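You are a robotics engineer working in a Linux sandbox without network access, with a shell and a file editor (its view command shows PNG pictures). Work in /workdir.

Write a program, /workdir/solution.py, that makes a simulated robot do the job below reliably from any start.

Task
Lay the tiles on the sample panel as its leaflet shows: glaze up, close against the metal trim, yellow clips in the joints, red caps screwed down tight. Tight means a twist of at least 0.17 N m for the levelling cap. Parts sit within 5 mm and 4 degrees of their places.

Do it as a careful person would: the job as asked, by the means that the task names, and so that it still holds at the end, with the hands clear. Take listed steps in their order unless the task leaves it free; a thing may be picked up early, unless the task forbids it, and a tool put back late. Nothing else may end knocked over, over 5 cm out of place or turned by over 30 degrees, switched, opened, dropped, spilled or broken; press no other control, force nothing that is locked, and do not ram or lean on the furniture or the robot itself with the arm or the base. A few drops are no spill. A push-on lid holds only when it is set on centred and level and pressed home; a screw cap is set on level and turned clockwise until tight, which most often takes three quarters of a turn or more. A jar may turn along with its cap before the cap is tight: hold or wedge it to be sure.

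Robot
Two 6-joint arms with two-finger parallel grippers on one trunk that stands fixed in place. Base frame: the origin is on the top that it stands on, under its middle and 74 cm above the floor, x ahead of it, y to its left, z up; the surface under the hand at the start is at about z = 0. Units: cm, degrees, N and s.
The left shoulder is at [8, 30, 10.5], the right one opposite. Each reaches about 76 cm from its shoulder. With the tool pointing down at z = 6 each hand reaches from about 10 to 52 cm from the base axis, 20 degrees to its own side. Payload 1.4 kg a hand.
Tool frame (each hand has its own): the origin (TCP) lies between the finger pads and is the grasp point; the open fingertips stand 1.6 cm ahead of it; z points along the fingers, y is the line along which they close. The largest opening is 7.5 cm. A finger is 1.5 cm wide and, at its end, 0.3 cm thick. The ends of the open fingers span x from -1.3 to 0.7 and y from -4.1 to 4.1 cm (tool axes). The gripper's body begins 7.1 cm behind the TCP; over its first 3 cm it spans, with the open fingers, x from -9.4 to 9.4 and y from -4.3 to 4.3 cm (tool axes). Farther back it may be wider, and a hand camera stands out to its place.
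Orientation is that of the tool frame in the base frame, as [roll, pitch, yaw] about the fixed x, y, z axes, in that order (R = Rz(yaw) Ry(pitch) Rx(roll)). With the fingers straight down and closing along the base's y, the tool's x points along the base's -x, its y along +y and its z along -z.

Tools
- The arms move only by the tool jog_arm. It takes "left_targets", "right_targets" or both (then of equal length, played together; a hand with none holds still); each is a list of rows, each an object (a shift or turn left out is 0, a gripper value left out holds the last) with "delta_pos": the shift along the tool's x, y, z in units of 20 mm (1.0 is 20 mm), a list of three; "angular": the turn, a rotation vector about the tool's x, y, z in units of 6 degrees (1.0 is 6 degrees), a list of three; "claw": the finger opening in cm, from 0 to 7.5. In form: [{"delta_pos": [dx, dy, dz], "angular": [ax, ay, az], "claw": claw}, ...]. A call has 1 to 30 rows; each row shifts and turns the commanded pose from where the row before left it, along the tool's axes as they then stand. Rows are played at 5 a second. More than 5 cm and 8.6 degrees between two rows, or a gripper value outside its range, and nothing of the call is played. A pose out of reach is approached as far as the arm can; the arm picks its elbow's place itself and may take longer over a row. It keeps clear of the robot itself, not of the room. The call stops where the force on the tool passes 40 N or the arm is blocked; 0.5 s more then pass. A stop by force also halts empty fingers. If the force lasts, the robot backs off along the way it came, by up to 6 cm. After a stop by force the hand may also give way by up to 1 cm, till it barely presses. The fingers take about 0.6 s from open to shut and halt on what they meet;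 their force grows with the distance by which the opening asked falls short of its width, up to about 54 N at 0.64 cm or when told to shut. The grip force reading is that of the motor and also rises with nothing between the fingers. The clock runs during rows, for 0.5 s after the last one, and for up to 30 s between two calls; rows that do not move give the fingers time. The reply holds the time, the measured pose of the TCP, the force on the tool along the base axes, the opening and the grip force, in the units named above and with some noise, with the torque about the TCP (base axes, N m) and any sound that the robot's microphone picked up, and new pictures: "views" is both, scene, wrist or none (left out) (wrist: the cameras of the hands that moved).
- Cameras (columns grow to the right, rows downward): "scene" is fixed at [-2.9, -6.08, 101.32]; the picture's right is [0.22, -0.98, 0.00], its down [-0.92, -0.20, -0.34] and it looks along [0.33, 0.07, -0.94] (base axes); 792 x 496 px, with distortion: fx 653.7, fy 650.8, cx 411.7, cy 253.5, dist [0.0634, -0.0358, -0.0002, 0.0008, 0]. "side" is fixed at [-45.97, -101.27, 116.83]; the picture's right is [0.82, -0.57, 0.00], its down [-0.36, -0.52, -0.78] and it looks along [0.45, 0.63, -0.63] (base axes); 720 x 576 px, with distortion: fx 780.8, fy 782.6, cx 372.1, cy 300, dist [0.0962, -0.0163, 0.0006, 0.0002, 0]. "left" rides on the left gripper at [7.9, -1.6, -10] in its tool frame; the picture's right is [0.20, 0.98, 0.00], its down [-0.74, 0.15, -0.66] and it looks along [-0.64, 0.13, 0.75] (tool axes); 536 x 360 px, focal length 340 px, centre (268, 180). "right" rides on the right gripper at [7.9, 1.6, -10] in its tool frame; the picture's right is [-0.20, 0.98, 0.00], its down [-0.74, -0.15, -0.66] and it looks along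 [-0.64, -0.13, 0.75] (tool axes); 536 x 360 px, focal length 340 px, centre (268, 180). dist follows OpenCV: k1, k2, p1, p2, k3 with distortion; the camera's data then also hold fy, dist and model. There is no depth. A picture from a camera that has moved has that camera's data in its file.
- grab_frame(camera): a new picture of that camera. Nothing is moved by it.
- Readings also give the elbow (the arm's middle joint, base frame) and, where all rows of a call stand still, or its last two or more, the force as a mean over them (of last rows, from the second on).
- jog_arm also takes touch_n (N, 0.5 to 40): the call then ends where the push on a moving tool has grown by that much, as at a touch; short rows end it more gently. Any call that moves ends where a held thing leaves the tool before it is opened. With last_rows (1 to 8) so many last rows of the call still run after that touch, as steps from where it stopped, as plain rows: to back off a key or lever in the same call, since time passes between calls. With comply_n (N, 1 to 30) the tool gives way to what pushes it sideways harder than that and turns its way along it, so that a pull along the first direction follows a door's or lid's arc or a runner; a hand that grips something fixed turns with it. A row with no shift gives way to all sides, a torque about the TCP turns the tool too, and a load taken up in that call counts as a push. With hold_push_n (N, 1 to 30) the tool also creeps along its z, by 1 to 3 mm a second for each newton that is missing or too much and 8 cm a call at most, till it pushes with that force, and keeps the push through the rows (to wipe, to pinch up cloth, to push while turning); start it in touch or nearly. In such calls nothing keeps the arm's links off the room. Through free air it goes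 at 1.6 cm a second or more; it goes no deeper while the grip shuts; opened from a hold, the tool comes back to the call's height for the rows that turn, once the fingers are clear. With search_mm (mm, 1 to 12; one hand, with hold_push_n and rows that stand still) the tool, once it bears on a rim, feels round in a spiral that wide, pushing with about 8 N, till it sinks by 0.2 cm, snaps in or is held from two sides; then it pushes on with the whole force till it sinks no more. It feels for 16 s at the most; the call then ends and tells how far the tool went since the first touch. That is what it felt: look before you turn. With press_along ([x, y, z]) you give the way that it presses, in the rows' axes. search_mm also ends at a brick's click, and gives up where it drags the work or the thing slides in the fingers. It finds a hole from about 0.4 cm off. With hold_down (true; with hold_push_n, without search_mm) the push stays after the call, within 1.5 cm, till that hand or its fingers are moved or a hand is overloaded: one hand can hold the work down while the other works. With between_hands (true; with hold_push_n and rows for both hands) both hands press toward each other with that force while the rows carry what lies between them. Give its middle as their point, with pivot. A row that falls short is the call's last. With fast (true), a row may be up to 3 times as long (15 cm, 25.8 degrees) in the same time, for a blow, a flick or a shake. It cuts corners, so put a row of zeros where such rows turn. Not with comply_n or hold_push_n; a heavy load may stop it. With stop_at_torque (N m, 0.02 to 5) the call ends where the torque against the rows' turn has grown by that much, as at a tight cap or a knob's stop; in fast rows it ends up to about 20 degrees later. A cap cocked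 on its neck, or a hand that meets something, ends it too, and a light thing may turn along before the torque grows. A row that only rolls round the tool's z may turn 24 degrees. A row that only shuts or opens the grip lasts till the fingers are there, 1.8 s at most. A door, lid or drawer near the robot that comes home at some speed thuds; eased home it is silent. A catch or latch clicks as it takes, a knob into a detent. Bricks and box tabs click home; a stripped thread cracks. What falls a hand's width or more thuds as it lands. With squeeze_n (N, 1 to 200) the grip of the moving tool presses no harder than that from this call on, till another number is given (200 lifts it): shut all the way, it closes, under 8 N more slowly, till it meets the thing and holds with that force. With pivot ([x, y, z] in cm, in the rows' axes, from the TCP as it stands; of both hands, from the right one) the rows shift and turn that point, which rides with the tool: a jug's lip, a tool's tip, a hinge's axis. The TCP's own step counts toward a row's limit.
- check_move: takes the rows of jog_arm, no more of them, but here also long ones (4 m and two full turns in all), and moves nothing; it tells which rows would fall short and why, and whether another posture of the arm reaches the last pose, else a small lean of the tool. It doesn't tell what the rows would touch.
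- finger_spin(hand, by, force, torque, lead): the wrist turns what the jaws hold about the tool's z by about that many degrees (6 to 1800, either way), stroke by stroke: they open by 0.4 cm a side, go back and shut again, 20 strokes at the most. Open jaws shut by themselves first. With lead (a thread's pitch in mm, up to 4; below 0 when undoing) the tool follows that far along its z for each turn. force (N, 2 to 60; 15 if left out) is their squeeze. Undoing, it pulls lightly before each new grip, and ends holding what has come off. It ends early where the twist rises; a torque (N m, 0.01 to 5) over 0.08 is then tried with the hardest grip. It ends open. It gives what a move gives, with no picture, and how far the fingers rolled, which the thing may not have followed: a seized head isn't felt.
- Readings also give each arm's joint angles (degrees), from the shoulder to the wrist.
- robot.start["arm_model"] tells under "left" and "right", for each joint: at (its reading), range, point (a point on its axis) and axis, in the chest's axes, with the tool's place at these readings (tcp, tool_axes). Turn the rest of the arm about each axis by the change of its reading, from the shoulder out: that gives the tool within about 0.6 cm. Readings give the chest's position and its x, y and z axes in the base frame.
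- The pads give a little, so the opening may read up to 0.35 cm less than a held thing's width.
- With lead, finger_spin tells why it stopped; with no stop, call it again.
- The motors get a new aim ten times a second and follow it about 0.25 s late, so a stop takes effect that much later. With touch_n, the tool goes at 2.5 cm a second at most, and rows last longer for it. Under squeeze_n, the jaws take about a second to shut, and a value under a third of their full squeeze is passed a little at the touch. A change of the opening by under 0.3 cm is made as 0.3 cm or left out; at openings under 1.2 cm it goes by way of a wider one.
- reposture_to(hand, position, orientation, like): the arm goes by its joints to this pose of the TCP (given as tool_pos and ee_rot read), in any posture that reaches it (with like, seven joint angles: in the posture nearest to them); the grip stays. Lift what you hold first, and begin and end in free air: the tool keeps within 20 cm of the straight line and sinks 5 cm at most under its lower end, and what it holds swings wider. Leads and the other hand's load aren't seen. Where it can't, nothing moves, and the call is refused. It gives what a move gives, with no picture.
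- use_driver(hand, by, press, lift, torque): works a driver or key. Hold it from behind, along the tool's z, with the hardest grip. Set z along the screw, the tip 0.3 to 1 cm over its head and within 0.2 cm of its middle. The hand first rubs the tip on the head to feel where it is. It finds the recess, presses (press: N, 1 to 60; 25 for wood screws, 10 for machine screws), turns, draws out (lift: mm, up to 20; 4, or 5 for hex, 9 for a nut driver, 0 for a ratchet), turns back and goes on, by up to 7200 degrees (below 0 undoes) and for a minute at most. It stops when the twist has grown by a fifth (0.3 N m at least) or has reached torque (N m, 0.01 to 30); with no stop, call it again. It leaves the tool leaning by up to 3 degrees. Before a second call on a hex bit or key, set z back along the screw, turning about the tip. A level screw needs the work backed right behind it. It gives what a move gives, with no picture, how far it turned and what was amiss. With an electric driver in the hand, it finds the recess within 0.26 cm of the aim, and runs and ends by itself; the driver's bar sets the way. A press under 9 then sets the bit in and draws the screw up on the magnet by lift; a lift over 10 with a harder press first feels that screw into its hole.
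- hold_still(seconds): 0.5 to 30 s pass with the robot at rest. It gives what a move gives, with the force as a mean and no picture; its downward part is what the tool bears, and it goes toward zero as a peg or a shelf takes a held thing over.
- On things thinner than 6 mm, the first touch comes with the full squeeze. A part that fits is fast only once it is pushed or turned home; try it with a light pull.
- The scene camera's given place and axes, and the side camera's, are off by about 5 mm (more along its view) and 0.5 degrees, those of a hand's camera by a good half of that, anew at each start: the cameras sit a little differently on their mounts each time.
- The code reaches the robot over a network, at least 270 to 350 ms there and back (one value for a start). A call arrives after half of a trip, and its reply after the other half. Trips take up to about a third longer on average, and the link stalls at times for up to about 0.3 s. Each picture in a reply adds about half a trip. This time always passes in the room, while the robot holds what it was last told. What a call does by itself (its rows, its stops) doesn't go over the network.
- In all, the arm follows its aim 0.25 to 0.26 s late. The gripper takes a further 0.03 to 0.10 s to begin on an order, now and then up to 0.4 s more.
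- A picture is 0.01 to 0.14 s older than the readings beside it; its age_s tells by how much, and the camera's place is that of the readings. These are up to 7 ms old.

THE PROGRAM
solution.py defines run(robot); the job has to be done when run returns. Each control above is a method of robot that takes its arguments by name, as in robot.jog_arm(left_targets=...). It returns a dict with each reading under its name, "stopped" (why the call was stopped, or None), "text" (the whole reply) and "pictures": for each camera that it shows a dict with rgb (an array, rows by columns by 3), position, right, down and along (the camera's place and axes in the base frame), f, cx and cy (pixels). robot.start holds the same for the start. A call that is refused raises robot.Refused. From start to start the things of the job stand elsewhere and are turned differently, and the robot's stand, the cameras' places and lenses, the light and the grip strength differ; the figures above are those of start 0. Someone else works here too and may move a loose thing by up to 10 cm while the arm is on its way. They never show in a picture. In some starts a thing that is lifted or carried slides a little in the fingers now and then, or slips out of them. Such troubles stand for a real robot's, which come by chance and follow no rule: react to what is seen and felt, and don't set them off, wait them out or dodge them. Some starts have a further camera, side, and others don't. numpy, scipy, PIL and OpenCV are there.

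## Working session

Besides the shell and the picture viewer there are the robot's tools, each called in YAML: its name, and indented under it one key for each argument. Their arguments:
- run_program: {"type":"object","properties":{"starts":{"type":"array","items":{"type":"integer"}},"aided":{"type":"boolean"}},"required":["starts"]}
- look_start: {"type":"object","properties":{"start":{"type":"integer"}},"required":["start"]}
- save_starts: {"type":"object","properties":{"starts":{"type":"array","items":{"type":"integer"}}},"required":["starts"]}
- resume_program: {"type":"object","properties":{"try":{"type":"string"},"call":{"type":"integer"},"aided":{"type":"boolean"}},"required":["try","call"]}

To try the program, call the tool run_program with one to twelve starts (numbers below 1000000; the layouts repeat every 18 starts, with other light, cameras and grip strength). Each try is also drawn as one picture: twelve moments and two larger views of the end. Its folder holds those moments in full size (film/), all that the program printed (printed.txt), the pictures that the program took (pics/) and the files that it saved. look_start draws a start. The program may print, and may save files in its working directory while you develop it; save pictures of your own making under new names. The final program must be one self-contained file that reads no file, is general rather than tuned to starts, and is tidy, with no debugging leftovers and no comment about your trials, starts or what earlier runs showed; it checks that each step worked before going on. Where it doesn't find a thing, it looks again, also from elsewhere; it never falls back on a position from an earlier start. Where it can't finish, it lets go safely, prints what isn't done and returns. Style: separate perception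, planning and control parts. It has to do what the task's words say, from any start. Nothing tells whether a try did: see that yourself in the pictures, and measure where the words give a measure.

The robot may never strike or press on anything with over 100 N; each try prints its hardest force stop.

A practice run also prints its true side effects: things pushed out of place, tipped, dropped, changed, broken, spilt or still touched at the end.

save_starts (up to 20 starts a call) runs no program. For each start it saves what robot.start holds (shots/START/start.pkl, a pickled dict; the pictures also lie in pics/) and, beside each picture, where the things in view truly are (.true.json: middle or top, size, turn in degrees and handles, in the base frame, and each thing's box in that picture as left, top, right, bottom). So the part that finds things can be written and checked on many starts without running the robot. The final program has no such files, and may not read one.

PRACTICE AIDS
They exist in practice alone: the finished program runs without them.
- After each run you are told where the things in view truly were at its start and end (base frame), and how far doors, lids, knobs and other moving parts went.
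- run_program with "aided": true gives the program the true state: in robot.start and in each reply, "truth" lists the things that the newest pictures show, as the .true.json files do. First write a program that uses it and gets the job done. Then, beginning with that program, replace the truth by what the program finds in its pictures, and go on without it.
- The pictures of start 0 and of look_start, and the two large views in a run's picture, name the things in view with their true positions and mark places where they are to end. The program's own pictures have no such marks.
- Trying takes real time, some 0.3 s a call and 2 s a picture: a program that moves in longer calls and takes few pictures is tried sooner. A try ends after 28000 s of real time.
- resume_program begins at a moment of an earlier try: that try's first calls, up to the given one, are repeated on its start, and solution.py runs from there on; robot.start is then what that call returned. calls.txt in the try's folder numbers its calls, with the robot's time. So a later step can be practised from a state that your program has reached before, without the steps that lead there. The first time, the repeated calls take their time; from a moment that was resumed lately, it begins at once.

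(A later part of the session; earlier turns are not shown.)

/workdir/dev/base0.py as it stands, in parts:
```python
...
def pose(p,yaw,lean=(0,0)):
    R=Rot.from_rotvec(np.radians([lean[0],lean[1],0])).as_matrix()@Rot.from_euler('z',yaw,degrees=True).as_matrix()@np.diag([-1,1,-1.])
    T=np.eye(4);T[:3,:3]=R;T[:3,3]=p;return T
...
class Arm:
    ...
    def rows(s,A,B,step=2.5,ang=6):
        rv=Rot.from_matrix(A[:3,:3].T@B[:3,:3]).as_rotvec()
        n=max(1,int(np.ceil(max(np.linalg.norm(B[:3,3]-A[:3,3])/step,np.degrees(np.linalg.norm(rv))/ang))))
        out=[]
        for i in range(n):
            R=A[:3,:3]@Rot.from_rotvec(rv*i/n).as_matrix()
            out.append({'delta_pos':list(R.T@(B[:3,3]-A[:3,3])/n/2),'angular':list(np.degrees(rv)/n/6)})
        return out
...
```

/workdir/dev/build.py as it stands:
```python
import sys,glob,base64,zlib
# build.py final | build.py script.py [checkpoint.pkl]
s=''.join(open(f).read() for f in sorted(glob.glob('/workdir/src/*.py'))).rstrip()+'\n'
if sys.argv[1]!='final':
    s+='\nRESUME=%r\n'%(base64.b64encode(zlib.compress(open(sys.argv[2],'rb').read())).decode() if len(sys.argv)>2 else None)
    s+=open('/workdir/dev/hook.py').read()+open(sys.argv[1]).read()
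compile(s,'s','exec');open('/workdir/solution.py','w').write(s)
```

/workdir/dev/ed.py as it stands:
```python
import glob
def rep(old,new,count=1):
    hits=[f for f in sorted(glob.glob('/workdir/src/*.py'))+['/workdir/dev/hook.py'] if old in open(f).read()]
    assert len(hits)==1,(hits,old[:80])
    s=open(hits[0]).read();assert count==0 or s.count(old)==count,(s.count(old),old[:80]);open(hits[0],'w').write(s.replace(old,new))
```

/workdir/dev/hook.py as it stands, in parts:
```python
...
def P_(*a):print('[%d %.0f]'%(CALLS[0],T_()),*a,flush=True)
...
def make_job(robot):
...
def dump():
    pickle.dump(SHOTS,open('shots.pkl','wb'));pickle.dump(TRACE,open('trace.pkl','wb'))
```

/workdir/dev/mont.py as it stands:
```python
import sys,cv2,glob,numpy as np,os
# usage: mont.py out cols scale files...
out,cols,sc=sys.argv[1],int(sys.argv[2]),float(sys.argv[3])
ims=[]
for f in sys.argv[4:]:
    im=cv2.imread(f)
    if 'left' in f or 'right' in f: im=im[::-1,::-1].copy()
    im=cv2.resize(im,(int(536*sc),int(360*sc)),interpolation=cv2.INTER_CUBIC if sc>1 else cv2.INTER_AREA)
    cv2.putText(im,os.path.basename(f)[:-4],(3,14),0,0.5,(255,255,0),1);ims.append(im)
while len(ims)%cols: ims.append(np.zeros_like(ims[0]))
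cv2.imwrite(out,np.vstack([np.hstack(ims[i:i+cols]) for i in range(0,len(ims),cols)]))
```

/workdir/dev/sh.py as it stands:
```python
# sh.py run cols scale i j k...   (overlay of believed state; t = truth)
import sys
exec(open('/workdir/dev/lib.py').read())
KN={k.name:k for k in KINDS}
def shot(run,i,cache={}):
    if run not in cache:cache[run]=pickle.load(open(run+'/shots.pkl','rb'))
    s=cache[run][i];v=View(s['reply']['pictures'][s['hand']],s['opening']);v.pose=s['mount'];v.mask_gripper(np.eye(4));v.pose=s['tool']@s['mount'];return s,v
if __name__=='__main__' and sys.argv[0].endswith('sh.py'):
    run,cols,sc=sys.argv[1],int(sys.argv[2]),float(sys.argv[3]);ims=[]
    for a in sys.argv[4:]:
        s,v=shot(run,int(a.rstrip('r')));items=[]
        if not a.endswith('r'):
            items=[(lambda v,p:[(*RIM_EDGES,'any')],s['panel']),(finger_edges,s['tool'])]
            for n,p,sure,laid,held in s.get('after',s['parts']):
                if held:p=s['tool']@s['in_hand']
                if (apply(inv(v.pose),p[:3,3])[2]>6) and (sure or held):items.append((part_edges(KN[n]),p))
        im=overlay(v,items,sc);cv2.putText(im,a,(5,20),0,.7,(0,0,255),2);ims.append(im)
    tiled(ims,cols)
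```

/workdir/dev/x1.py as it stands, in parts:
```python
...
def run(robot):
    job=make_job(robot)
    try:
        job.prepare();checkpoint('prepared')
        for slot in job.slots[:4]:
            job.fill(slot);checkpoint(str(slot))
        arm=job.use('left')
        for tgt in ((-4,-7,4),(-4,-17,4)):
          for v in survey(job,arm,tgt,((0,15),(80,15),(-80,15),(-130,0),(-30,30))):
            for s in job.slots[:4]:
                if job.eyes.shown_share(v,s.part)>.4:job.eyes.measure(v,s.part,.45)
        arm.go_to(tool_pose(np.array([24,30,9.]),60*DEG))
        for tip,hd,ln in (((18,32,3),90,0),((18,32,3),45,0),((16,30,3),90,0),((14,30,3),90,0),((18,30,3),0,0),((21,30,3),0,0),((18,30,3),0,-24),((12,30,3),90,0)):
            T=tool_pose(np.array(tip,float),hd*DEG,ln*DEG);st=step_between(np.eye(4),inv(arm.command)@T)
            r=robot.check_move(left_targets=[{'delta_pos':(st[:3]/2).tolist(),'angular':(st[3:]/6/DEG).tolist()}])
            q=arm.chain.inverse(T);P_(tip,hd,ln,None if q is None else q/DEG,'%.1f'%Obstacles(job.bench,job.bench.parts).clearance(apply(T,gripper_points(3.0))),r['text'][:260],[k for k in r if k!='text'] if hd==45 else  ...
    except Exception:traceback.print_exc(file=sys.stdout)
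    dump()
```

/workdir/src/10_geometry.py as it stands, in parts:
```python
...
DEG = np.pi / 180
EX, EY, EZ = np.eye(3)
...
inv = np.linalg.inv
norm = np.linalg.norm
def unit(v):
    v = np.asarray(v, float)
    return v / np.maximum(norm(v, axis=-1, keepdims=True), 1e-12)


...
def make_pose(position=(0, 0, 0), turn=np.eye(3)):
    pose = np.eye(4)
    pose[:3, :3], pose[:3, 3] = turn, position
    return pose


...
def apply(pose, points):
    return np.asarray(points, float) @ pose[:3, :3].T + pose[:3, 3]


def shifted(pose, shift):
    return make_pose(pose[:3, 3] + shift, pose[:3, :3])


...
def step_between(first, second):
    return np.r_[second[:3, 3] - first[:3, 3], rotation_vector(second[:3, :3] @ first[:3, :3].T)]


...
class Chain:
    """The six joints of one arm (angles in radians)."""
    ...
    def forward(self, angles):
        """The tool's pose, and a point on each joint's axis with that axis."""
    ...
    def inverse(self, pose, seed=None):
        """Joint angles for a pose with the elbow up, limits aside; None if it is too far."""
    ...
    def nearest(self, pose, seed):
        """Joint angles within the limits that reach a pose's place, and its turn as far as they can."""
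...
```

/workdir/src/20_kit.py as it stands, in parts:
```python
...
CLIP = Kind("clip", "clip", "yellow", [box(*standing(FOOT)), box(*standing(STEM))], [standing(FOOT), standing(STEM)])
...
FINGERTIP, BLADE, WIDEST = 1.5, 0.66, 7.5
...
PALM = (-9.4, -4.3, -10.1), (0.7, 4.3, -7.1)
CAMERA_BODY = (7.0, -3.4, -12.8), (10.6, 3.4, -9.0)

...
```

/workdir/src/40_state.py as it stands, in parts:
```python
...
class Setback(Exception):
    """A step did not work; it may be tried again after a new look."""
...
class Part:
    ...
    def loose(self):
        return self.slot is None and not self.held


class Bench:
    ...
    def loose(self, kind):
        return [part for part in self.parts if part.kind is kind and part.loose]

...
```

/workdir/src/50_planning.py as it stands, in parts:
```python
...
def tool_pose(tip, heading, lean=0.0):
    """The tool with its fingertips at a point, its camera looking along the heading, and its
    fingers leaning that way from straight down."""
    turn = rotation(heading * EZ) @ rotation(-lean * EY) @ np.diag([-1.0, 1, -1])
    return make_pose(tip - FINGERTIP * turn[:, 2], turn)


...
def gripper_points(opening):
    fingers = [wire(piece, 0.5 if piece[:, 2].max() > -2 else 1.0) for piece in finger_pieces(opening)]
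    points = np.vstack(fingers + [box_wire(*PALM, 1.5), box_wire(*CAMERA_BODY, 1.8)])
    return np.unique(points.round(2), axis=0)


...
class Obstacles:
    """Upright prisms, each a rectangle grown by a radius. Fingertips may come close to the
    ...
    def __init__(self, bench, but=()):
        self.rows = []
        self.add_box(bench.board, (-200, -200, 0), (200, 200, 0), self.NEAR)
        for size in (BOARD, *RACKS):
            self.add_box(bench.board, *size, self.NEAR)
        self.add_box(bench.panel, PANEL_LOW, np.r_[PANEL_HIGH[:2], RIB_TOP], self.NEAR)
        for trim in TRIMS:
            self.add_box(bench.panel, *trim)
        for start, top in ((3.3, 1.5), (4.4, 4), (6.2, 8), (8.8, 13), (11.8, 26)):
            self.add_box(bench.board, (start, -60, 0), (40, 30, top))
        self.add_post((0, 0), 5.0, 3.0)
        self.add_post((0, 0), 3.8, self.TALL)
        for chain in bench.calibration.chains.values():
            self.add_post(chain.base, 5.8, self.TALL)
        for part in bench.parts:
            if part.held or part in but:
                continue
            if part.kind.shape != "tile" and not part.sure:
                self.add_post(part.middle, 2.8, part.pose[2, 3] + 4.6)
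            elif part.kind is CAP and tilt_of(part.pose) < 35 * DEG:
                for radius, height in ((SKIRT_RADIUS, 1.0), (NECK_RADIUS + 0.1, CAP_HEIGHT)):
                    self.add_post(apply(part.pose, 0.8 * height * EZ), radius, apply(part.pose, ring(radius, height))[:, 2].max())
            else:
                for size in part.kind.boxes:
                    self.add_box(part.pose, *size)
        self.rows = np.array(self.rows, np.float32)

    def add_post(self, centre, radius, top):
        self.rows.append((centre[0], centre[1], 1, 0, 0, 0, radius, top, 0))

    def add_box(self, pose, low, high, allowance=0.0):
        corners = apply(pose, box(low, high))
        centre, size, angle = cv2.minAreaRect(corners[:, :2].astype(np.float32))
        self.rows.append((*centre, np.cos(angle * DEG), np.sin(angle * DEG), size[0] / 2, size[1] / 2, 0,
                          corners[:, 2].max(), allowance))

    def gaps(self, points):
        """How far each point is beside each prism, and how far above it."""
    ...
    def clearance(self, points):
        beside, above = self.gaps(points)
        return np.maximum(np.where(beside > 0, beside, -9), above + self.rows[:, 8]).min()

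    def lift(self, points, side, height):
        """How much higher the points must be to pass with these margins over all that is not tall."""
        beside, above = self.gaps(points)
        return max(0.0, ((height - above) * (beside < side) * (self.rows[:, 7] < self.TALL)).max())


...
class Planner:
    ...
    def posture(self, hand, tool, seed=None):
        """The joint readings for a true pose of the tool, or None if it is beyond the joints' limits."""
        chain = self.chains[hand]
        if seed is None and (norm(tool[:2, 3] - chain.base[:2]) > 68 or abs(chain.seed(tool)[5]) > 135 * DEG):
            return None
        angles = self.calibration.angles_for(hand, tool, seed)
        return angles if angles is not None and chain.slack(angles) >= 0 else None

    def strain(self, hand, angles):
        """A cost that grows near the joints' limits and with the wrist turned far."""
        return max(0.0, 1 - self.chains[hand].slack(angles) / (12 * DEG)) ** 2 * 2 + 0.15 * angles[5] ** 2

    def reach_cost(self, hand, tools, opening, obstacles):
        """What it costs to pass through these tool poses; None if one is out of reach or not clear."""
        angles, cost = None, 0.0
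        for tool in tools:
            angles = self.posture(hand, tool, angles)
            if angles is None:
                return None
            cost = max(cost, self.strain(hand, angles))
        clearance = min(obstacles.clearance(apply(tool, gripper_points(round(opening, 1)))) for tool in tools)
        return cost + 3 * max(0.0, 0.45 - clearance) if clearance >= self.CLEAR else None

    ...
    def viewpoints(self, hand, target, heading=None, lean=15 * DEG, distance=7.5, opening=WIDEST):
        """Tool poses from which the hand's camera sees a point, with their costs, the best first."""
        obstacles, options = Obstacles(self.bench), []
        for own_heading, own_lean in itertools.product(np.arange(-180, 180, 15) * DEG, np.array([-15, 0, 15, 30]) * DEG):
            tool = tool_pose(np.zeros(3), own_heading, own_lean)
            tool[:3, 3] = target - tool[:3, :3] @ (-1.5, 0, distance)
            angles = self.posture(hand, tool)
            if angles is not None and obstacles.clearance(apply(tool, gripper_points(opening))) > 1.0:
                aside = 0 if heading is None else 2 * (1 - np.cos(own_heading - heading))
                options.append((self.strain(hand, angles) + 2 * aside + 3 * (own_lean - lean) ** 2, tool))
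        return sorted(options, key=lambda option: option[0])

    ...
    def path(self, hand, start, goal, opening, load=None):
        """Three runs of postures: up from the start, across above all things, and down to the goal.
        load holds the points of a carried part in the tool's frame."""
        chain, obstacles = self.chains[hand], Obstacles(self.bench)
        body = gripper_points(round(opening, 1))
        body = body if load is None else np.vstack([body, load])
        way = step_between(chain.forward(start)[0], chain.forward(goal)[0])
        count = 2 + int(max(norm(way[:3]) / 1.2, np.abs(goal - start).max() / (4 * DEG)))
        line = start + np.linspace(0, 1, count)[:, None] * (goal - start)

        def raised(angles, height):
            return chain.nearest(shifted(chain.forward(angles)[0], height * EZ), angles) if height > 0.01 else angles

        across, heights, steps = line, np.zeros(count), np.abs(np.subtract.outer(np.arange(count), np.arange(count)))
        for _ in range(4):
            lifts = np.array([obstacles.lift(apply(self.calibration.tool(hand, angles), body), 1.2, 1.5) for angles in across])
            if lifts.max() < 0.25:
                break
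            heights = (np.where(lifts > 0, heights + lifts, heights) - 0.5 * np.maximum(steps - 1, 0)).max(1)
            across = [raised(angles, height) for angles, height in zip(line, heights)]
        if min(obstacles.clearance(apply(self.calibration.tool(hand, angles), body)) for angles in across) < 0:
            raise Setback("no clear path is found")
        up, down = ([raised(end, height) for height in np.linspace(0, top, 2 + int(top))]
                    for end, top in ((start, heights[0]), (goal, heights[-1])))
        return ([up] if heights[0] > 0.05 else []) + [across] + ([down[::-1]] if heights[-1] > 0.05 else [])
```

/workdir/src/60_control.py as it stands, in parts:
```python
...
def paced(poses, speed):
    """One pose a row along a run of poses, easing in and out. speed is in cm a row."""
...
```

```bash
cd /workdir && cat > dev/off.py <<'E'
# offline job from a checkpoint
exec(open('/workdir/dev/lib.py').read())
RESUME=None
exec(open('/workdir/dev/hook.py').read())
def offline(ck):
    global RESUME
    RESUME=base64.b64encode(zlib.compress(open(ck,'rb').read())).decode()
    return make_job(types.SimpleNamespace(start={}))
E
cat > dev/t.py <<'E'
exec(open('/workdir/dev/off.py').read())
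job=offline('runs/008_start0/ck_060.pkl')
for p in job.bench.parts:print(p.kind.name,p.pose[:3,3],p.sure)
part=job.bench.loose(CLIP)[0]
options = sorted(((cost + 0.04 * norm(part.middle - arm.chain.base), arm.hand, tool) for arm in job.arms.values() for cost, tool in job.planner.viewpoints(arm.hand, part.middle)), key=lambda option: option[0])
c,h,tool=options[0];print(h,tool);arm=job.arms[h];g=job.planner.posture(h,tool);print(arm.angles/DEG,g/DEG)
ob=Obstacles(job.bench)
for s in np.linspace(0,1,12):
    T=job.bench.calibration.tool(h,arm.angles+s*(g-arm.angles));P=apply(T,gripper_points(7.5));b,a=ob.gaps(P);m=np.maximum(np.where(b>0,b,-9),a);i=np.unravel_index(m.argmin(),m.shape);print(T[:3,3],m.min(),ob.rows[i[1]],gripper_points(7.5)[i[0]])
E
python dev/t.py
```

```text
green tile [44.79 17.55  3.83] True
green tile [46.12 37.88  1.75] False
green tile [37.88 37.62  1.75] False
white tile [ 30.12 -17.88   1.75] False
white tile [ 38.12 -17.88   1.75] False
white tile [44.92  2.43  3.18] True
clip [18.5  18.25  0.  ] False
clip [24.08 22.66  0.9 ] False
clip [22.87 27.67  0.9 ] False
clip [19.58 35.49  0.  ] False
cap [19.07  5.69  0.  ] False
cap [19.64 -1.89  0.  ] False
cap [23.21 -8.1   0.9 ] False
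cap [ 12.09 -14.79   0.  ] False
left [[-0.    1.    0.   18.5 ]
 [ 0.97  0.   -0.26 21.64]
 [-0.26  0.   -0.97  8.46]
 [ 0.    0.    0.    1.  ]]
[-62.  -27.7 107.8  62.1  89.8  -0.5] [ 36.23 -31.99 135.58  65.38  76.6  -51.6 ]
[17.42 50.95 21.86] 2.004642 [ 5.99 29.99  1.    0.    0.    0.    5.8  99.    0.  ] [ 10.6   0.  -12.8]
[20.07 48.5  20.5 ] 1.519927 [ 5.99 29.99  1.    0.    0.    0.    5.8  99.    0.  ] [ 10.6   -2.27 -12.8 ]
[22.21 45.73 19.17] 0.82310057 [ 5.99 29.99  1.    0.    0.    0.    5.8  99.    0.  ] [ 10.6  -3.4 -12.8]
[23.81 42.73 17.88] 0.24261427 [ 5.99 29.99  1.    0.    0.    0.    5.8  99.    0.  ] [ 10.6  -3.4 -12.8]
[24.86 39.6  16.61] 0.015842438 [ 5.99 29.99  1.    0.    0.    0.    5.8  99.    0.  ] [ 10.6  -3.4 -12.8]
[25.35 36.44 15.37] 0.16023827 [ 5.99 29.99  1.    0.    0.    0.    5.8  99.    0.  ] [ 10.6  -3.4 -12.8]
[25.31 33.35 14.16] 0.6210351 [ 5.99 29.99  1.    0.    0.    0.    5.8  99.    0.  ] [ 10.6  -3.4 -12.8]
[24.75 30.41 12.97] 1.3030267 [ 5.99 29.99  1.    0.    0.    0.    5.8  99.    0.  ] [ 10.6  -3.4 -12.8]
[23.73 27.7  11.81] 2.1131482 [ 5.99 29.99  1.    0.    0.    0.    5.8  99.    0.  ] [ 10.6  -3.4 -12.8]
[22.3  25.3  10.67] 2.6979265 [ 5.99 29.99  1.    0.    0.    0.    5.8  99.    0.  ] [  8.8  -3.4 -12.8]
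[20.53 23.26  9.55] 2.5201778 [24.08 22.66  1.    0.    0.    0.    2.8   5.5   0.  ] [0.66 3.75 1.5 ]
[18.5  21.64  8.46] 1.3363166 [24.08 22.66  1.    0.    0.    0.    2.8   5.5   0.  ] [0.66 4.05 1.5 ]
```

```bash
cd /workdir && cat > dev/x2.py <<'E'
def run(robot):
    job=make_job(robot);out=[]
    try:
        arm=job.arms['left'];n=0
        arm.run(paced([arm.command,tool_pose(np.array([34,30,12.]),180*DEG if 0 else 0.)],3))
        for z in (2.5,9,18):
          for az in (0,):
            for hd in (0,30,60,90,110,-45,-90):
              for ln in (0,15,30,-20):
                d=np.array([np.cos(az*DEG),np.sin(az*DEG),0])
                Ts=[tool_pose(np.array([6,30,z])+r*d,(hd+az)*DEG,ln*DEG) for r in np.r_[30,26,np.arange(23,3,-.75)]]
                rows=[];b=arm.command
                for T in Ts:
                    st=step_between(np.eye(4),inv(b)@T);b=T;rows.append({'delta_pos':(st[:3]/2).tolist(),'angular':(st[3:]/6/DEG).tolist()})
                r=robot.check_move(left_targets=rows);out.append((z,az,hd,ln,Ts,{k:v for k,v in r.items() if k!='truth'}));n+=1
                if n in(1,14):P_(z,hd,ln,r['text'][:900],list(r))
    except Exception:traceback.print_exc(file=sys.stdout)
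    pickle.dump(out,open('probe.pkl','wb'))
E
python dev/build.py dev/x2.py
```

```text
(no output)
```

run_program:
  starts: [0]
  aided: true

```text
start 0: the program ran to its end; ended at 29 s after 85 calls; force stops 0; side effects: none; picture: runs/009_start0/film.png
truly, at the start (base frame, cm): tile sample panel middle [38.5, 9.5, 2.7], turned -90.0 degrees; green brick tile middle [46.0, 37.0, 2.2], turned -90.0 degrees; white brick tile middle [46.0, -18.0, 2.2], turned -90.0 degrees; white brick tile middle [37.8, -18.0, 2.2], turned -90.0 degrees; green brick tile middle [37.8, 37.0, 2.2], turned -90.0 degrees; green brick tile middle [29.6, 37.0, 2.2], turned -90.0 degrees; white brick tile middle [29.6, -18.0, 2.2], turned -90.0 degrees; levelling clip middle [19.6, 35.0, 2.9], turned 61.0 degrees; levelling clip middle [23.0, 27.5, 2.9], turned -90.0 degrees; levelling clip middle [24.2, 22.5, 2.9], turned -28.0 degrees; levelling clip middle [17.9, 17.9, 2.5], turned 113.0 degrees; levelling cap middle [18.3, 5.3, 2.1], turned -112.0 degrees; levelling cap middle [18.7, -2.3, 2.2], turned -138.0 degrees; levelling cap middle [23.0, -8.5, 2.4], turned -90.0 degrees; levelling cap middle [11.9, -15.2, 1.5], turned 164.0 degrees; tile sample kit board middle [34.5, 9.5, 0.9], turned -90.0 degrees
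truly, at the end (base frame, cm): tile sample panel middle [38.5, 9.5, 2.7], turned -90.0 degrees; green brick tile middle [46.0, 37.0, 2.2], turned -90.0 degrees; white brick tile middle [46.0, -18.0, 2.2], turned -90.0 degrees; white brick tile middle [37.8, -18.0, 2.2], turned -90.0 degrees; green brick tile middle [37.8, 37.0, 2.2], turned -90.0 degrees; green brick tile middle [29.6, 37.0, 2.2], turned -90.0 degrees; white brick tile middle [29.6, -18.0, 2.2], turned -90.0 degrees; levelling clip middle [19.6, 35.0, 2.9], turned 61.0 degrees; levelling clip middle [23.0, 27.5, 2.9], turned -90.0 degrees; levelling clip middle [24.2, 22.5, 2.9], turned -28.0 degrees; levelling clip middle [17.9, 17.9, 2.5], turned 113.0 degrees; levelling cap middle [18.3, 5.3, 2.1], turned -112.0 degrees; levelling cap middle [18.7, -2.3, 2.2], turned -138.0 degrees; levelling cap middle [23.0, -8.5, 2.4], turned -90.0 degrees; levelling cap middle [11.9, -15.2, 1.5], turned 164.0 degrees; tile sample kit board middle [34.5, 9.5, 0.9], turned -90.0 degrees
[1 2] 2.5 0 0 left hand would fall short: row 14, 15, 16, 17, 18, 19, 20, 21, 22, 23, 24, 25, 26, 27, 28, 29 (row 14: the arm would meet the robot's body; short by 1.0 cm and 0.0 degrees; no clear posture reaches the last pose from here) ['stopped', 'text', 'left hand would fall short', 'truth', 'pictures']
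[1 2] 2.5 90 15 left hand would fall short: row 17, 18, 19, 20, 21, 22, 23, 24, 25, 26, 27, 28, 29 (row 17: the arm would meet the robot's body; short by 0.8 cm and 0.0 degrees; no clear posture reaches the last pose from here) ['stopped', 'text', 'left hand would fall short', 'truth', 'pictures']
```

```bash
cd /workdir && cat > dev/t.py <<'E'
exec(open('/workdir/dev/lib.py').read())
import re
st=pickle.load(open('shots/0/start.pkl','rb'));ch=Chain(st,'left')
for z,az,hd,ln,Ts,r in pickle.load(open('runs/009_start0/probe.pkl','rb')):
    m=re.search(r'\(row (\d+): ([^;]*);',r['text'])
    if not m:print(z,hd,ln,r['text'][:100]);continue
    i=int(m.group(1))-1;T=Ts[max(i-1,0)];q=ch.inverse(T)
    if q is None:print(z,hd,ln,i,m.group(2));continue
    _,pts,_=ch.forward(q);P=apply(T,gripper_points(7.5));rad=norm(P[:,:2]-ch.base[:2],axis=1);j=rad.argmin()
    d=unit(pts[2]-pts[1]);t=np.clip((P-pts[1])@d,0,26);du=norm(P-pts[1]-t[:,None]*d,axis=1);k=du.argmin()
    print(z,hd,ln,'lastok r=%.1f'%(apply(T,FINGERTIP*EZ)[0]-6),m.group(2)[-22:],(q/DEG).round(),'post %.1f z %.1f'%(rad[j],P[j,2]),gripper_points(7.5)[j].round(1),'upper %.1f t %.0f'%(du[k],t[k]),gripper_points(7.5)[k].round(1))
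E
python dev/t.py
```

```text
2.5 0 0 lastok r=15.5  meet the robot's body [ -0. -13. 136.  57.  90.  -0.] post 4.9 z 16.8 [ 10.6   0.  -12.8] upper 3.4 t 2 [10.6  0.  -9. ]
2.5 0 15 lastok r=19.2  meet the robot's body [ -0. -21. 140.  45.  90.  -0.] post 5.3 z 13.6 [ 10.6   0.  -12.8] upper 4.2 t 2 [ 10.6   0.  -12.8]
2.5 0 30 lastok r=21.5  meet the robot's body [ -0. -32. 150.  32.  90.  -0.] post 5.2 z 9.6 [ 10.6   0.  -12.8] upper 3.3 t 0 [ 10.6   0.  -12.8]
2.5 0 -20 lastok r=11.0  meet the robot's body [ -0.  -1. 133.  68.  90.  -0.] post 4.6 z 16.0 [10.6  0.  -9. ] upper 2.7 t 5 [10.6  0.  -9. ]
2.5 30 0 lastok r=8.8  meet the robot's body [-10. -32. 147.  65.  90.  20.] post 1.1 z 16.8 [  7.    3.4 -12.8] upper 0.8 t 3 [ 7.   3.4 -9. ]
2.5 30 15 lastok r=11.0  meet the robot's body [  1. -44. 150.  60.  98.  30.] post 2.1 z 10.8 [ 7.   3.4 -9. ] upper 1.8 t 1 [ 7.   3.4 -9. ]
2.5 30 30 lastok r=12.5  meet the robot's body [ 18. -54. 155.  58. 112.  44.] post 2.9 z 8.1 [ 7.   3.4 -9. ] upper 3.1 t 0 [  7.    3.4 -10. ]
2.5 30 -20 lastok r=7.2  meet the robot's body [-18. -11. 142.  69.  86.  12.] post 0.2 z 16.0 [10.6  3.4 -9. ] upper 0.5 t 8 [ 10.6   3.4 -11.8]
2.5 60 0 lastok r=11.8  meet the robot's body [-15. -27. 145.  63.  90.  45.] post 6.5 z 11.1 [ 0.7  6.4 -7.1] upper 4.5 t 0 [ 0.7  6.3 -6.6]
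2.5 60 15 lastok r=13.2  meet the robot's body [  2. -34. 147.  60. 103.  61.] post 6.4 z 10.6 [ 0.7  6.4 -7.1] upper 4.4 t 0 [ 0.7  6.4 -7.1]
2.5 60 30 lastok r=14.8  meet the robot's body [ 21. -33. 148.  60. 120.  79.] post 6.9 z 9.6 [ 0.7  6.4 -7.1] upper 5.0 t 0 [ 0.7  6.4 -7.1]
2.5 60 -20 lastok r=9.5  meet the robot's body [-31. -11. 142.  67.  81.  27.] post 4.8 z 15.4 [ 8.8  3.4 -9. ] upper 4.3 t 4 [ 7.   3.4 -9. ]
2.5 90 0 lastok r=13.2  meet the robot's body [-18. -29. 145.  63.  90.  72.] post 6.9 z 11.1 [ 0.2  6.4 -7.1] upper 5.1 t 0 [-0.8  6.4 -7.1]
2.5 90 15 lastok r=13.2  meet the robot's body [  2. -31. 145.  66. 105.  92.] post 6.9 z 11.3 [-1.9  6.4 -7.1] upper 5.0 t 0 [-1.9  6.4 -7.1]
2.5 90 30 lastok r=13.2  meet the robot's body [ 22. -23. 143.  72. 118. 115.] post 6.9 z 12.4 [-4.9  6.4 -7.1] upper 5.2 t 0 [-2.9  6.4 -7.1]
2.5 90 -20 lastok r=12.5  meet the robot's body [-40. -15. 144.  64.  75.  49.] post 6.5 z 8.8 [ 0.7  6.2 -5. ] upper 4.7 t 0 [ 0.7  6.3 -6.6]
2.5 110 0 lastok r=14.0  meet the robot's body [-18. -31. 146.  64.  90.  92.] post 6.8 z 11.1 [-4.9  6.4 -7.1] upper 4.9 t 0 [-4.9  6.4 -7.1]
2.5 110 15 lastok r=14.0  meet the robot's body [  2. -26. 143.  69. 104. 112.] post 6.8 z 12.6 [-6.9  6.4 -7.1] upper 5.3 t 0 [-5.9  6.4 -7.1]
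2.5 110 30 lastok r=30.0 (1 is at the shoulder) [  9.  18. 104.  73. 116. 122.] post 22.8 z 14.6 [-9.4  6.4 -7.1] upper 18.6 t 10 [-9.4  6.4 -7.1]
2.5 110 -20 lastok r=14.0  meet the robot's body [-43. -22. 148.  62.  72.  66.] post 6.8 z 9.9 [-1.9  6.4 -7.1] upper 5.1 t 0 [-2.9  6.4 -7.1]
2.5 -45 0 lastok r=11.8  meet the robot's body [ 12. -25. 144.  62.  90. -33.] post 4.9 z 16.8 [  8.8  -3.4 -12.8] upper 4.3 t 1 [ 7.  -3.4 -9. ]
2.5 -45 15 lastok r=12.5  meet the robot's body [ -2. -38. 148.  59.  79. -46.] post 5.5 z 10.8 [ 7.  -3.4 -9. ] upper 4.5 t 0 [ 7.  -3.4 -9. ]
2.5 -45 30 lastok r=14.0  meet the robot's body [-20. -43. 152.  57.  63. -62.] post 6.2 z 9.6 [ 0.7 -6.4 -7.1] upper 4.6 t 0 [ 0.7 -6.4 -7.1]
2.5 -45 -20 lastok r=11.0  meet the robot's body [ 22.  -5. 136.  67.  98. -22.] post 4.6 z 16.0 [10.6 -3.4 -9. ] upper 3.8 t 5 [10.6 -3.4 -9. ]
2.5 -90 0 lastok r=13.2  meet the robot's body [ 18. -28. 145.  63.  90. -72.] post 6.9 z 11.1 [ 0.2 -6.4 -7.1] upper 5.0 t 0 [-0.8 -6.4 -7.1]
2.5 -90 15 lastok r=13.2  meet the robot's body [ -2. -31. 145.  66.  75. -92.] post 6.9 z 11.3 [-1.9 -6.4 -7.1] upper 5.0 t 0 [-1.9 -6.4 -7.1]
2.5 -90 30 lastok r=13.2  meet the robot's body [ -22.  -23.  143.   72.   62. -115.] post 6.9 z 12.4 [-4.9 -6.4 -7.1] upper 5.2 t 0 [-3.9 -6.4 -7.1]
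2.5 -90 -20 lastok r=12.5  meet the robot's body [ 40. -15. 144.  64. 105. -49.] post 6.5 z 8.8 [ 0.7 -6.2 -5. ] upper 4.7 t 0 [ 0.7 -6.3 -6.6]
9 0 0 lastok r=10.2  meet the robot's body [ -0. -28. 130.  78.  90.  -0.] post 0.3 z 23.3 [ 10.6   0.  -12.8] upper 2.2 t 9 [10.6  0.  -9. ]
9 0 15 lastok r=14.0  meet the robot's body [ -0. -36. 133.  68.  90.  -0.] post 0.1 z 20.1 [ 10.6   0.  -12.8] upper 2.7 t 5 [10.6  0.  -9. ]
9 0 30 lastok r=19.2  meet the robot's body [ -0. -40. 138.  52.  90.  -0.] post 2.9 z 16.1 [ 10.6   0.  -12.8] upper 3.6 t 0 [10.6  0.  -9. ]
9 0 -20 lastok r=30.0 (1 is at the shoulder) [-0. 36. 68. 96. 90. -0.] post 23.6 z 22.5 [10.6  0.  -9. ] upper 9.3 t 26 [ 10.6   0.  -12.8]
9 30 0 lastok r=8.8  meet the robot's body [-10. -33. 132.  81.  90.  20.] post 1.1 z 23.3 [  7.    3.4 -12.8] upper 2.2 t 10 [10.6  3.4 -9. ]
9 30 15 lastok r=8.8  meet the robot's body [  1. -48. 136.  79.  98.  31.] post 2.1 z 17.3 [ 7.   3.4 -9. ] upper 3.2 t 8 [ 8.8  3.4 -9. ]
9 30 30 lastok r=9.5  meet the robot's body [ 28. -57. 140.  80. 115.  54.] post 1.9 z 18.7 [  0.7   4.3 -10.1] upper 3.9 t 4 [ 7.   3.4 -9. ]
9 30 -20 lastok r=30.0 (1 is at the shoulder) [-8. 33. 73. 92. 83. 21.] post 22.8 z 22.5 [10.6  3.4 -9. ] upper 10.1 t 25 [ 10.6   3.4 -12.8]
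9 60 0 lastok r=11.0  meet the robot's body [-16. -31. 131.  79.  90.  44.] post 5.8 z 17.6 [ 0.7  6.4 -7.1] upper 5.1 t 0 [ 0.7  4.5 -0.9]
9 60 15 lastok r=11.0  meet the robot's body [  2. -40. 134.  79. 103.  61.] post 4.1 z 17.1 [ 0.7  6.4 -7.1] upper 4.5 t 0 [ 0.7  5.  -2.2]
9 60 30 lastok r=11.8  meet the robot's body [ 26. -40. 136.  82. 120.  86.] post 4.0 z 16.1 [ 0.7  6.4 -7.1] upper 4.4 t 2 [ 0.7  6.2 -5. ]
9 60 -20 lastok r=10.2  meet the robot's body [-30. -15. 129.  84.  80.  28.] post 5.5 z 26.1 [ 10.6   3.4 -12.8] upper 4.8 t 0 [0.7 4.2 0.7]
9 90 0 lastok r=11.0  meet the robot's body [-22. -35. 133.  82.  90.  68.] post 4.7 z 17.6 [ 0.2  6.4 -7.1] upper 4.9 t 0 [-0.1  4.5 -1.2]
9 90 15 lastok r=11.8  meet the robot's body [  2. -35. 132.  84. 105.  92.] post 5.4 z 17.8 [-1.9  6.4 -7.1] upper 5.4 t 0 [ 0.4  4.9 -2.2]
9 90 30 lastok r=13.2 (1 is at the shoulder) [ 22. -26. 130.  88. 118. 115.] post 6.9 z 18.9 [-4.9  6.4 -7.1] upper 6.8 t 0 [ 0.7  5.2 -2.7]
9 90 -20 lastok r=11.0  meet the robot's body [-43. -23. 134.  83.  76.  45.] post 5.1 z 15.3 [ 0.7  6.2 -5. ] upper 4.8 t 3 [ 0.7  6.2 -5. ]
9 110 0 lastok r=11.8  meet the robot's body [-22. -37. 134.  83.  90.  88.] post 4.7 z 17.6 [-3.9  6.4 -7.1] upper 5.1 t 0 [-3.2  4.3 -1.4]
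9 110 15 lastok r=11.8  meet the robot's body [  2. -33. 131.  87. 104. 113.] post 4.7 z 19.1 [-6.9  6.4 -7.1] upper 5.3 t 0 [-2.4  4.2 -0.6]
9 110 30 lastok r=30.0 (1 is at the shoulder) [  9.  15.  93.  87. 116. 122.] post 22.8 z 21.1 [-9.4  6.4 -7.1] upper 17.4 t 16 [-9.4  6.4 -7.1]
9 110 -20 lastok r=12.5  meet the robot's body [-47. -29. 137.  82.  72.  61.] post 5.4 z 16.4 [-1.9  6.4 -7.1] upper 5.2 t 1 [-2.9  5.9 -5. ]
9 -45 0 lastok r=10.2  meet the robot's body [ 13. -31. 131.  79.  90. -32.] post 3.9 z 23.3 [  7.   -3.4 -12.8] upper 5.2 t 0 [ 0.7 -4.4 -0.4]
9 -45 15 lastok r=10.2  meet the robot's body [ -2. -43. 135.  78.  79. -46.] post 4.5 z 17.3 [ 7.  -3.4 -9. ] upper 4.8 t 0 [ 0.7 -4.8 -2. ]
9 -45 30 lastok r=11.0  meet the robot's body [-27. -48. 138.  80.  62. -70.] post 3.2 z 16.1 [ 0.7 -6.4 -7.1] upper 4.7 t 2 [ 0.7 -6.2 -5. ]
9 -45 -20 lastok r=9.5  meet the robot's body [ 23. -13. 128.  84.  97. -20.] post 3.3 z 22.5 [10.6 -3.4 -9. ] upper 3.8 t 12 [10.6 -3.4 -9. ]
9 -90 0 lastok r=11.0  meet the robot's body [ 22. -35. 133.  82.  90. -68.] post 4.7 z 17.6 [ 0.2 -6.4 -7.1] upper 4.9 t 0 [-0.1 -4.5 -1.2]
9 -90 15 lastok r=11.8  meet the robot's body [ -2. -35. 132.  84.  75. -92.] post 5.4 z 17.8 [-1.9 -6.4 -7.1] upper 5.4 t 0 [ 0.4 -4.9 -2.2]
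9 -90 30 lastok r=13.2 (1 is at the shoulder) [ -22.  -26.  130.   88.   62. -115.] post 6.9 z 18.9 [-4.9 -6.4 -7.1] upper 6.8 t 0 [ 0.7 -5.2 -2.7]
9 -90 -20 lastok r=11.0  meet the robot's body [ 43. -23. 134.  83. 104. -45.] post 5.1 z 15.3 [ 0.7 -6.2 -5. ] upper 4.8 t 3 [ 0.7 -6.2 -5. ]
18 0 0 lastok r=30.0 (1 is at the shoulder) [-0. 19. 66. 95. 90. -0.] post 19.4 z 32.3 [ 10.6   0.  -12.8] upper 9.5 t 26 [ 10.6   0.  -12.8]
18 0 15 lastok r=12.5 (1 is at the shoulder) [ -0. -33. 111.  88.  90.  -0.] post 0.4 z 25.4 [10.6  0.  -9. ] upper 6.1 t 14 [10.6  0.  -9. ]
18 0 30 lastok r=8.0 (1 is at the shoulder) [ -0. -55. 117.  88.  90.  -0.] post 1.6 z 27.7 [  0.7   0.  -10.1] upper 4.5 t 13 [10.6  0.  -9. ]
18 0 -20 lastok r=30.0 (1 is at the shoulder) [ -0.  43.  36. 121.  90.  -0.] post 23.6 z 31.5 [10.6  0.  -9. ] upper 4.4 t 26 [10.6  0.  -9. ]
18 30 0 lastok r=30.0 (1 is at the shoulder) [-4. 17. 68. 94. 90. 26.] post 19.3 z 32.3 [ 10.6   3.4 -12.8] upper 10.3 t 26 [ 10.6   3.4 -12.8]
18 30 15 lastok r=14.0 (1 is at the shoulder) [  1. -30. 109.  88.  98.  30.] post 3.6 z 29.5 [  8.8   3.4 -12.8] upper 7.5 t 13 [10.6  3.4 -9. ]
18 30 30 lastok r=11.8 (1 is at the shoulder) [ 20. -44. 116.  88. 113.  46.] post 2.7 z 23.6 [ 7.   3.4 -9. ] upper 7.5 t 10 [10.6  3.4 -9. ]
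18 30 -20 lastok r=30.0 (1 is at the shoulder) [ -8.  38.  45. 116.  83.  21.] post 22.8 z 31.5 [10.6  3.4 -9. ] upper 5.7 t 26 [10.6  3.4 -9. ]
18 60 0 lastok r=30.0 (1 is at the shoulder) [-7. 14. 73. 93. 90. 53.] post 23.0 z 32.3 [ 10.6   3.4 -12.8] upper 16.4 t 26 [ 10.6   3.4 -12.8]
18 60 15 lastok r=19.2 (1 is at the shoulder) [  1. -17. 102.  88. 103.  60.] post 12.3 z 26.1 [ 0.7  6.4 -7.1] upper 14.3 t 10 [ 0.7  6.2 -5. ]
18 60 30 lastok r=18.5 (1 is at the shoulder) [ 16. -23. 107.  88. 119.  74.] post 10.6 z 25.1 [ 0.7  6.4 -7.1] upper 13.5 t 8 [ 0.7  6.2 -5. ]
18 60 -20 lastok r=30.0 (1 is at the shoulder) [-14.  26.  62. 106.  76.  44.] post 24.2 z 31.5 [10.6  3.4 -9. ] upper 12.9 t 26 [ 10.6   3.4 -11.8]
18 90 0 lastok r=30.0 (1 is at the shoulder) [-8.  9. 79. 92. 90. 82.] post 23.7 z 26.6 [ 0.2  6.4 -7.1] upper 19.0 t 19 [-0.8  6.4 -7.1]
18 90 15 lastok r=30.0 (1 is at the shoulder) [  1.   9.  78.  94. 105.  91.] post 23.7 z 26.8 [-1.9  6.4 -7.1] upper 19.0 t 20 [-2.9  6.4 -7.1]
18 90 30 lastok r=30.0 (1 is at the shoulder) [ 10.  11.  77.  98. 120. 101.] post 23.7 z 27.9 [-4.9  6.4 -7.1] upper 18.1 t 21 [-5.9  6.4 -7.1]
18 90 -20 lastok r=30.0 (1 is at the shoulder) [-19.  13.  80.  94.  71.  70.] post 23.8 z 26.3 [ 0.7  6.4 -7.1] upper 18.0 t 20 [ 0.7  6.4 -7.1]
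18 110 0 lastok r=30.0 (1 is at the shoulder) [ -8.   5.  83.  92.  90. 102.] post 21.9 z 26.6 [-9.4  6.4 -7.1] upper 18.3 t 18 [-9.4  6.4 -7.1]
18 110 15 lastok r=30.0 (1 is at the shoulder) [  1.  10.  76.  99. 104. 111.] post 22.1 z 28.7 [-9.4  6.4 -7.1] upper 16.6 t 21 [-9.4  6.4 -7.1]
18 110 30 lastok r=30.0 (1 is at the shoulder) [  9.  18.  69. 109. 116. 122.] post 22.8 z 30.1 [-9.4  6.4 -7.1] upper 14.2 t 25 [-9.4  6.4 -7.1]
18 110 -20 lastok r=26.0 (1 is at the shoulder) [-23.  -5.  99.  87.  70.  86.] post 18.1 z 24.1 [-5.9  6.4 -7.1] upper 17.2 t 12 [-6.9  6.4 -7.1]
18 -45 0 lastok r=30.0 (1 is at the shoulder) [  5.  16.  70.  94.  90. -40.] post 20.7 z 32.3 [ 10.6  -3.4 -12.8] upper 12.9 t 26 [ 10.6  -3.4 -12.8]
18 -45 15 lastok r=15.5 (1 is at the shoulder) [ -1. -26. 107.  88.  79. -45.] post 7.6 z 25.9 [ 8.8 -3.4 -9. ] upper 10.7 t 13 [10.6 -3.4 -9. ]
18 -45 30 lastok r=14.8 (1 is at the shoulder) [-19. -35. 113.  87.  63. -60.] post 6.9 z 25.1 [ 0.7 -6.4 -7.1] upper 10.8 t 8 [10.6 -3.4 -9. ]
18 -45 -20 lastok r=30.0 (1 is at the shoulder) [ 11.  33.  53. 111. 101. -32.] post 23.2 z 31.5 [10.6 -3.4 -9. ] upper 9.1 t 26 [10.6 -3.4 -9. ]
18 -90 0 lastok r=30.0 (1 is at the shoulder) [  8.   9.  79.  92.  90. -82.] post 23.7 z 26.6 [ 0.2 -6.4 -7.1] upper 19.0 t 19 [-0.8 -6.4 -7.1]
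18 -90 15 lastok r=30.0 (1 is at the shoulder) [ -1.   9.  78.  94.  75. -91.] post 23.7 z 26.8 [-1.9 -6.4 -7.1] upper 19.0 t 20 [-2.9 -6.4 -7.1]
18 -90 30 lastok r=30.0 (1 is at the shoulder) [ -10.   11.   77.   98.   60. -101.] post 23.7 z 27.9 [-4.9 -6.4 -7.1] upper 18.1 t 22 [-5.9 -6.4 -7.1]
18 -90 -20 lastok r=30.0 (1 is at the shoulder) [ 19.  13.  80.  94. 109. -70.] post 23.8 z 26.3 [ 0.7 -6.4 -7.1] upper 18.0 t 20 [ 0.7 -6.4 -7.1]
```

```bash
cd /workdir && python - <<'E'
import sys;sys.path.insert(0,'dev')
from ed import rep
rep("CAMERA_BODY = (7.0, -3.4, -12.8), (10.6, 3.4, -9.0)","CAMERA_BODY = (6.5, -3.2, -12.6), (9.6, 3.2, -9.0)")
rep("""            self.add_post(chain.base, 5.8, self.TALL)
""","""            self.add_box(make_pose(chain.base * (1, 1, 0)), (-6, -11, 0), (4.5, 11, 2.2))
""")
rep('''    def strain(self, hand, angles):
''','''    def room(self, hand, angles, points):
        """How far points of the tool stay from the arm's own column and upper arm."""
        tool, joints, _ = self.chains[hand].forward(angles)
        points, gaps = apply(tool, points), []
        for first, second in ((joints[0] * (1, 1, 0), joints[1]), (joints[1], joints[2])):
            share = np.clip((points - first) @ (second - first) / norm(second - first) ** 2, 0, 1)
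            gaps.append(norm(points - first - np.outer(share, second - first), axis=1).min())
        return min(gaps) - 5.3

    def strain(self, hand, angles):
''')
rep('''            if angles is None:
                return None
            cost = max(cost, self.strain(hand, angles))
''','''            if angles is None or self.room(hand, angles, gripper_points(round(opening, 1))) < 0:
                return None
            cost = max(cost, self.strain(hand, angles))
''')
rep('''            if angles is not None and obstacles.clearance(apply(tool, gripper_points(opening))) > 1.0:
''','''            body = gripper_points(opening)
            if angles is not None and min(obstacles.clearance(apply(tool, body)), self.room(hand, angles, body)) > 1.0:
''')
s=open('src/50_planning.py').read()
a=s.index("        def raised(angles, height):");b=s.index("        up, down = (")
s=s[:a]+'''        def raised(angles, height, outward=0.0):
            pose = chain.forward(angles)[0]
            shift = height * EZ + outward * unit((pose[:3, 3] - chain.base) * (1, 1, 0))
            return chain.nearest(shifted(pose, shift), angles) if norm(shift) > 0.01 else angles

        def widened(detours, needs):
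            slope = 0.5 * np.maximum(np.abs(np.subtract.outer(np.arange(count), np.arange(count))) - 1, 0)
            return (np.where(needs > 0, detours + needs, detours) - slope).max(1)

        across, heights, outwards = line, np.zeros(count), np.zeros(count)
        for _ in range(4):
            lifts = np.array([obstacles.lift(apply(self.calibration.tool(hand, angles), body), 1.2, 1.5) for angles in across])
            pinches = np.array([-self.room(hand, angles, body) for angles in across])
            if max(lifts.max(), pinches.max()) < 0.25:
                break
            heights, outwards = widened(heights, lifts), widened(outwards, pinches)
            outwards[[0, -1]] = 0
            across = [raised(*detour) for detour in zip(line, heights, outwards)]
        if min(obstacles.clearance(apply(self.calibration.tool(hand, angles), body)) for angles in across) < 0:
            raise Setback("no clear path is found")
'''+s[b:]
open('src/50_planning.py','w').write(s)
E
sed -i '/arm.go_to(tool_pose(np.array(\[24,30,9/,/q=arm.chain.inverse/d' dev/x1.py; sed -i "s/job.prepare();checkpoint('prepared')/if not RESUME:job.prepare();checkpoint('prepared')/; s/job.fill(slot);checkpoint(str(slot))/if slot.part is None:job.fill(slot);checkpoint(str(slot))/" dev/x1.py; cat dev/x1.py; python dev/build.py dev/x1.py runs/008_start0/ck_060.pkl; tail -4 runs/008_start0/calls.txt; python dev/mont.py 2>&1 | tail -1; python - <<'E'
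import cv2
im=cv2.imread('/workdir/runs/007_start0/film/'+sorted(__import__('os').listdir('/workdir/runs/007_start0/film'))[0]);print(im.shape)
E
```

```text
def survey(job,arm,target,heads,dist=7.5):
    for hd,ln in heads:
        o=job.planner.viewpoints(arm.hand,apply(job.bench.panel,target),hd*DEG,ln*DEG,dist)
        if o:arm.go_to(o[0][1],claw=WIDEST);yield job.eyes.look(arm)
def run(robot):
    job=make_job(robot)
    try:
        if not RESUME:job.prepare();checkpoint('prepared')
        for slot in job.slots[:4]:
            if slot.part is None:job.fill(slot);checkpoint(str(slot))
        arm=job.use('left')
        for tgt in ((-4,-7,4),(-4,-17,4)):
          for v in survey(job,arm,tgt,((0,15),(80,15),(-80,15),(-130,0),(-30,30))):
            for s in job.slots[:4]:
                if job.eyes.shown_share(v,s.part)>.4:job.eyes.measure(v,s.part,.45)
    except Exception:traceback.print_exc(file=sys.stdout)
    dump()
58 126.2 s jog_arm
59 128.6 s jog_arm
60 128.9 s grab_frame
61 135.7 s jog_arm
IndexError: list index out of range
(400, 640, 3)
```

resume_program:
  try: "008_start0"
  call: 60
  aided: true

```text
start 0: the program ran to its end; ended at 168 s after 16 calls; force stops 0; side effects: splash clip0 is still touched; picture: runs/010_start0/film.png
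truly, at the start (base frame, cm): tile sample panel middle [38.5, 9.5, 2.7], turned -90.0 degrees; green brick tile middle [46.0, 37.0, 2.2], turned -90.0 degrees; white brick tile middle [46.0, -18.0, 2.2], turned -90.0 degrees; white brick tile middle [37.8, -18.0, 2.2], turned -90.0 degrees; green brick tile middle [37.8, 37.0, 2.2], turned -90.0 degrees; green brick tile middle [29.6, 37.0, 2.2], turned -90.0 degrees; white brick tile middle [29.6, -18.0, 2.2], turned -90.0 degrees; levelling clip middle [19.6, 35.0, 2.9], turned 61.0 degrees; levelling clip middle [23.0, 27.5, 2.9], turned -90.0 degrees; levelling clip middle [24.2, 22.5, 2.9], turned -28.0 degrees; levelling clip middle [17.9, 17.9, 2.5], turned 113.0 degrees; levelling cap middle [18.3, 5.3, 2.1], turned -112.0 degrees; levelling cap middle [18.7, -2.3, 2.2], turned -138.0 degrees; levelling cap middle [23.0, -8.5, 2.4], turned -90.0 degrees; levelling cap middle [11.9, -15.2, 1.5], turned 164.0 degrees; tile sample kit board middle [34.5, 9.5, 0.9], turned -90.0 degrees
truly, at the end (base frame, cm): tile sample panel middle [38.5, 9.5, 2.7], turned -90.0 degrees; green brick tile middle [46.0, 37.0, 2.2], turned -90.0 degrees; white brick tile middle [44.3, 1.9, 3.9], turned -90.0 degrees; white brick tile middle [37.8, -18.0, 2.2], turned -90.0 degrees; green brick tile middle [37.8, 37.0, 2.2], turned -90.0 degrees; green brick tile middle [44.4, 17.2, 3.9], turned 90.0 degrees; white brick tile middle [29.6, -18.0, 2.2], turned -90.0 degrees; levelling clip middle [39.3, 20.2, 7.2], turned 89.0 degrees; levelling clip middle [23.0, 27.5, 2.9], turned -90.0 degrees; levelling clip middle [24.2, 22.5, 2.9], turned -28.0 degrees; levelling clip middle [17.9, 17.9, 2.5], turned 113.0 degrees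; levelling cap middle [18.3, 5.3, 2.1], turned -112.0 degrees; levelling cap middle [18.7, -2.3, 2.2], turned -138.0 degrees; levelling cap middle [23.0, -8.5, 2.4], turned -90.0 degrees; levelling cap middle [11.9, -15.2, 1.5], turned 164.0 degrees; tile sample kit board middle [34.5, 9.5, 0.9], turned -90.0 degrees
[63 141] look#0 l panel 88/113  corr [ 0.09 -0.17 -0.18 -0.06 -0.42 -0.09]
[63 141]   detect clip [24.6  22.92  0.89] tilt 0 est-true [ 0.19 -0.01 -0.01] true [-23.   -2.3   2.9] yaw -28 tilt 0
[63 141]   detect clip [18.82 18.    0.35] tilt 16 est-true [ 0.11 -0.28 -0.23] true [-29.3  -6.9   2.5] yaw 113 tilt 16
[65 145] look#1 l panel 77/77  corr [ 0.15 -0.1   0.12 -0.3  -0.05 -0.15]
[65 145]   detect clip [23.5  27.93  0.89] tilt 0 est-true [ 0.31 -0.01 -0.01] true [-24.2   2.7   2.9] yaw -90 tilt 0
[65 145]   detect clip [18.91 18.03  0.46] tilt 16 est-true [ 0.21 -0.3  -0.12] true [-29.3  -6.9   2.5] yaw 113 tilt 16
[65 145]   detect clip [24.7  22.88  0.9 ] tilt 0 est-true [ 0.28 -0.07 -0.  ] true [-23.   -2.3   2.9] yaw -28 tilt 0
[67 150] look#2 l
[67 150]   detect clip [19.64 35.65  0.87] tilt 1 est-true [-0.11  0.19 -0.03] true [-27.6  10.2   2.9] yaw 61 tilt 0
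[69 156] look#3 l
[69 156]   measure clip True 64/84 d [ 0.12 -0.03  0.08 -1.9  -0.29  0.12] est-true [0.   0.22 0.05] true [-27.6  10.2   2.9] yaw 61 tilt 0 
[76 168] look#4 l panel 189/213  corr [-0.85  0.09  0.03 -0.22  0.07  0.01] | held 57/59 d [ 0.03  0.01 -0.21  0.39 -1.26  1.42] est-true [-0.95  0.12  0.11] true [-7.9 -4.6  7.2] yaw 89 tilt 1
Traceback (most recent call last):
  File "solution.py", line 1969, in run
    if slot.part is None:job.fill(slot);checkpoint(str(slot))
                         ~~~~~~~~^^^^^^
  File "solution.py", line 1873, in fill
    self.lay_clip(arm, slot)
    ~~~~~~~~~~~~~^^^^^^^^^^^
  File "solution.py", line 1847, in lay_clip
    local, _ = self.bring(arm, slot, np.array([0, 0, 1.6]))
               ~~~~~~~~~~^^^^^^^^^^^^^^^^^^^^^^^^^^^^^^^^^^
  File "solution.py", line 1788, in bring
    raise Setback(f"the {slot.kind.name} cannot be laid as it is held")
<run_path>.Setback: the clip cannot be laid as it is held
```

```bash
cd /workdir && python dev/sh.py runs/010_start0 2 1.7 0 3 4 4r
```

```text
(no output)
```

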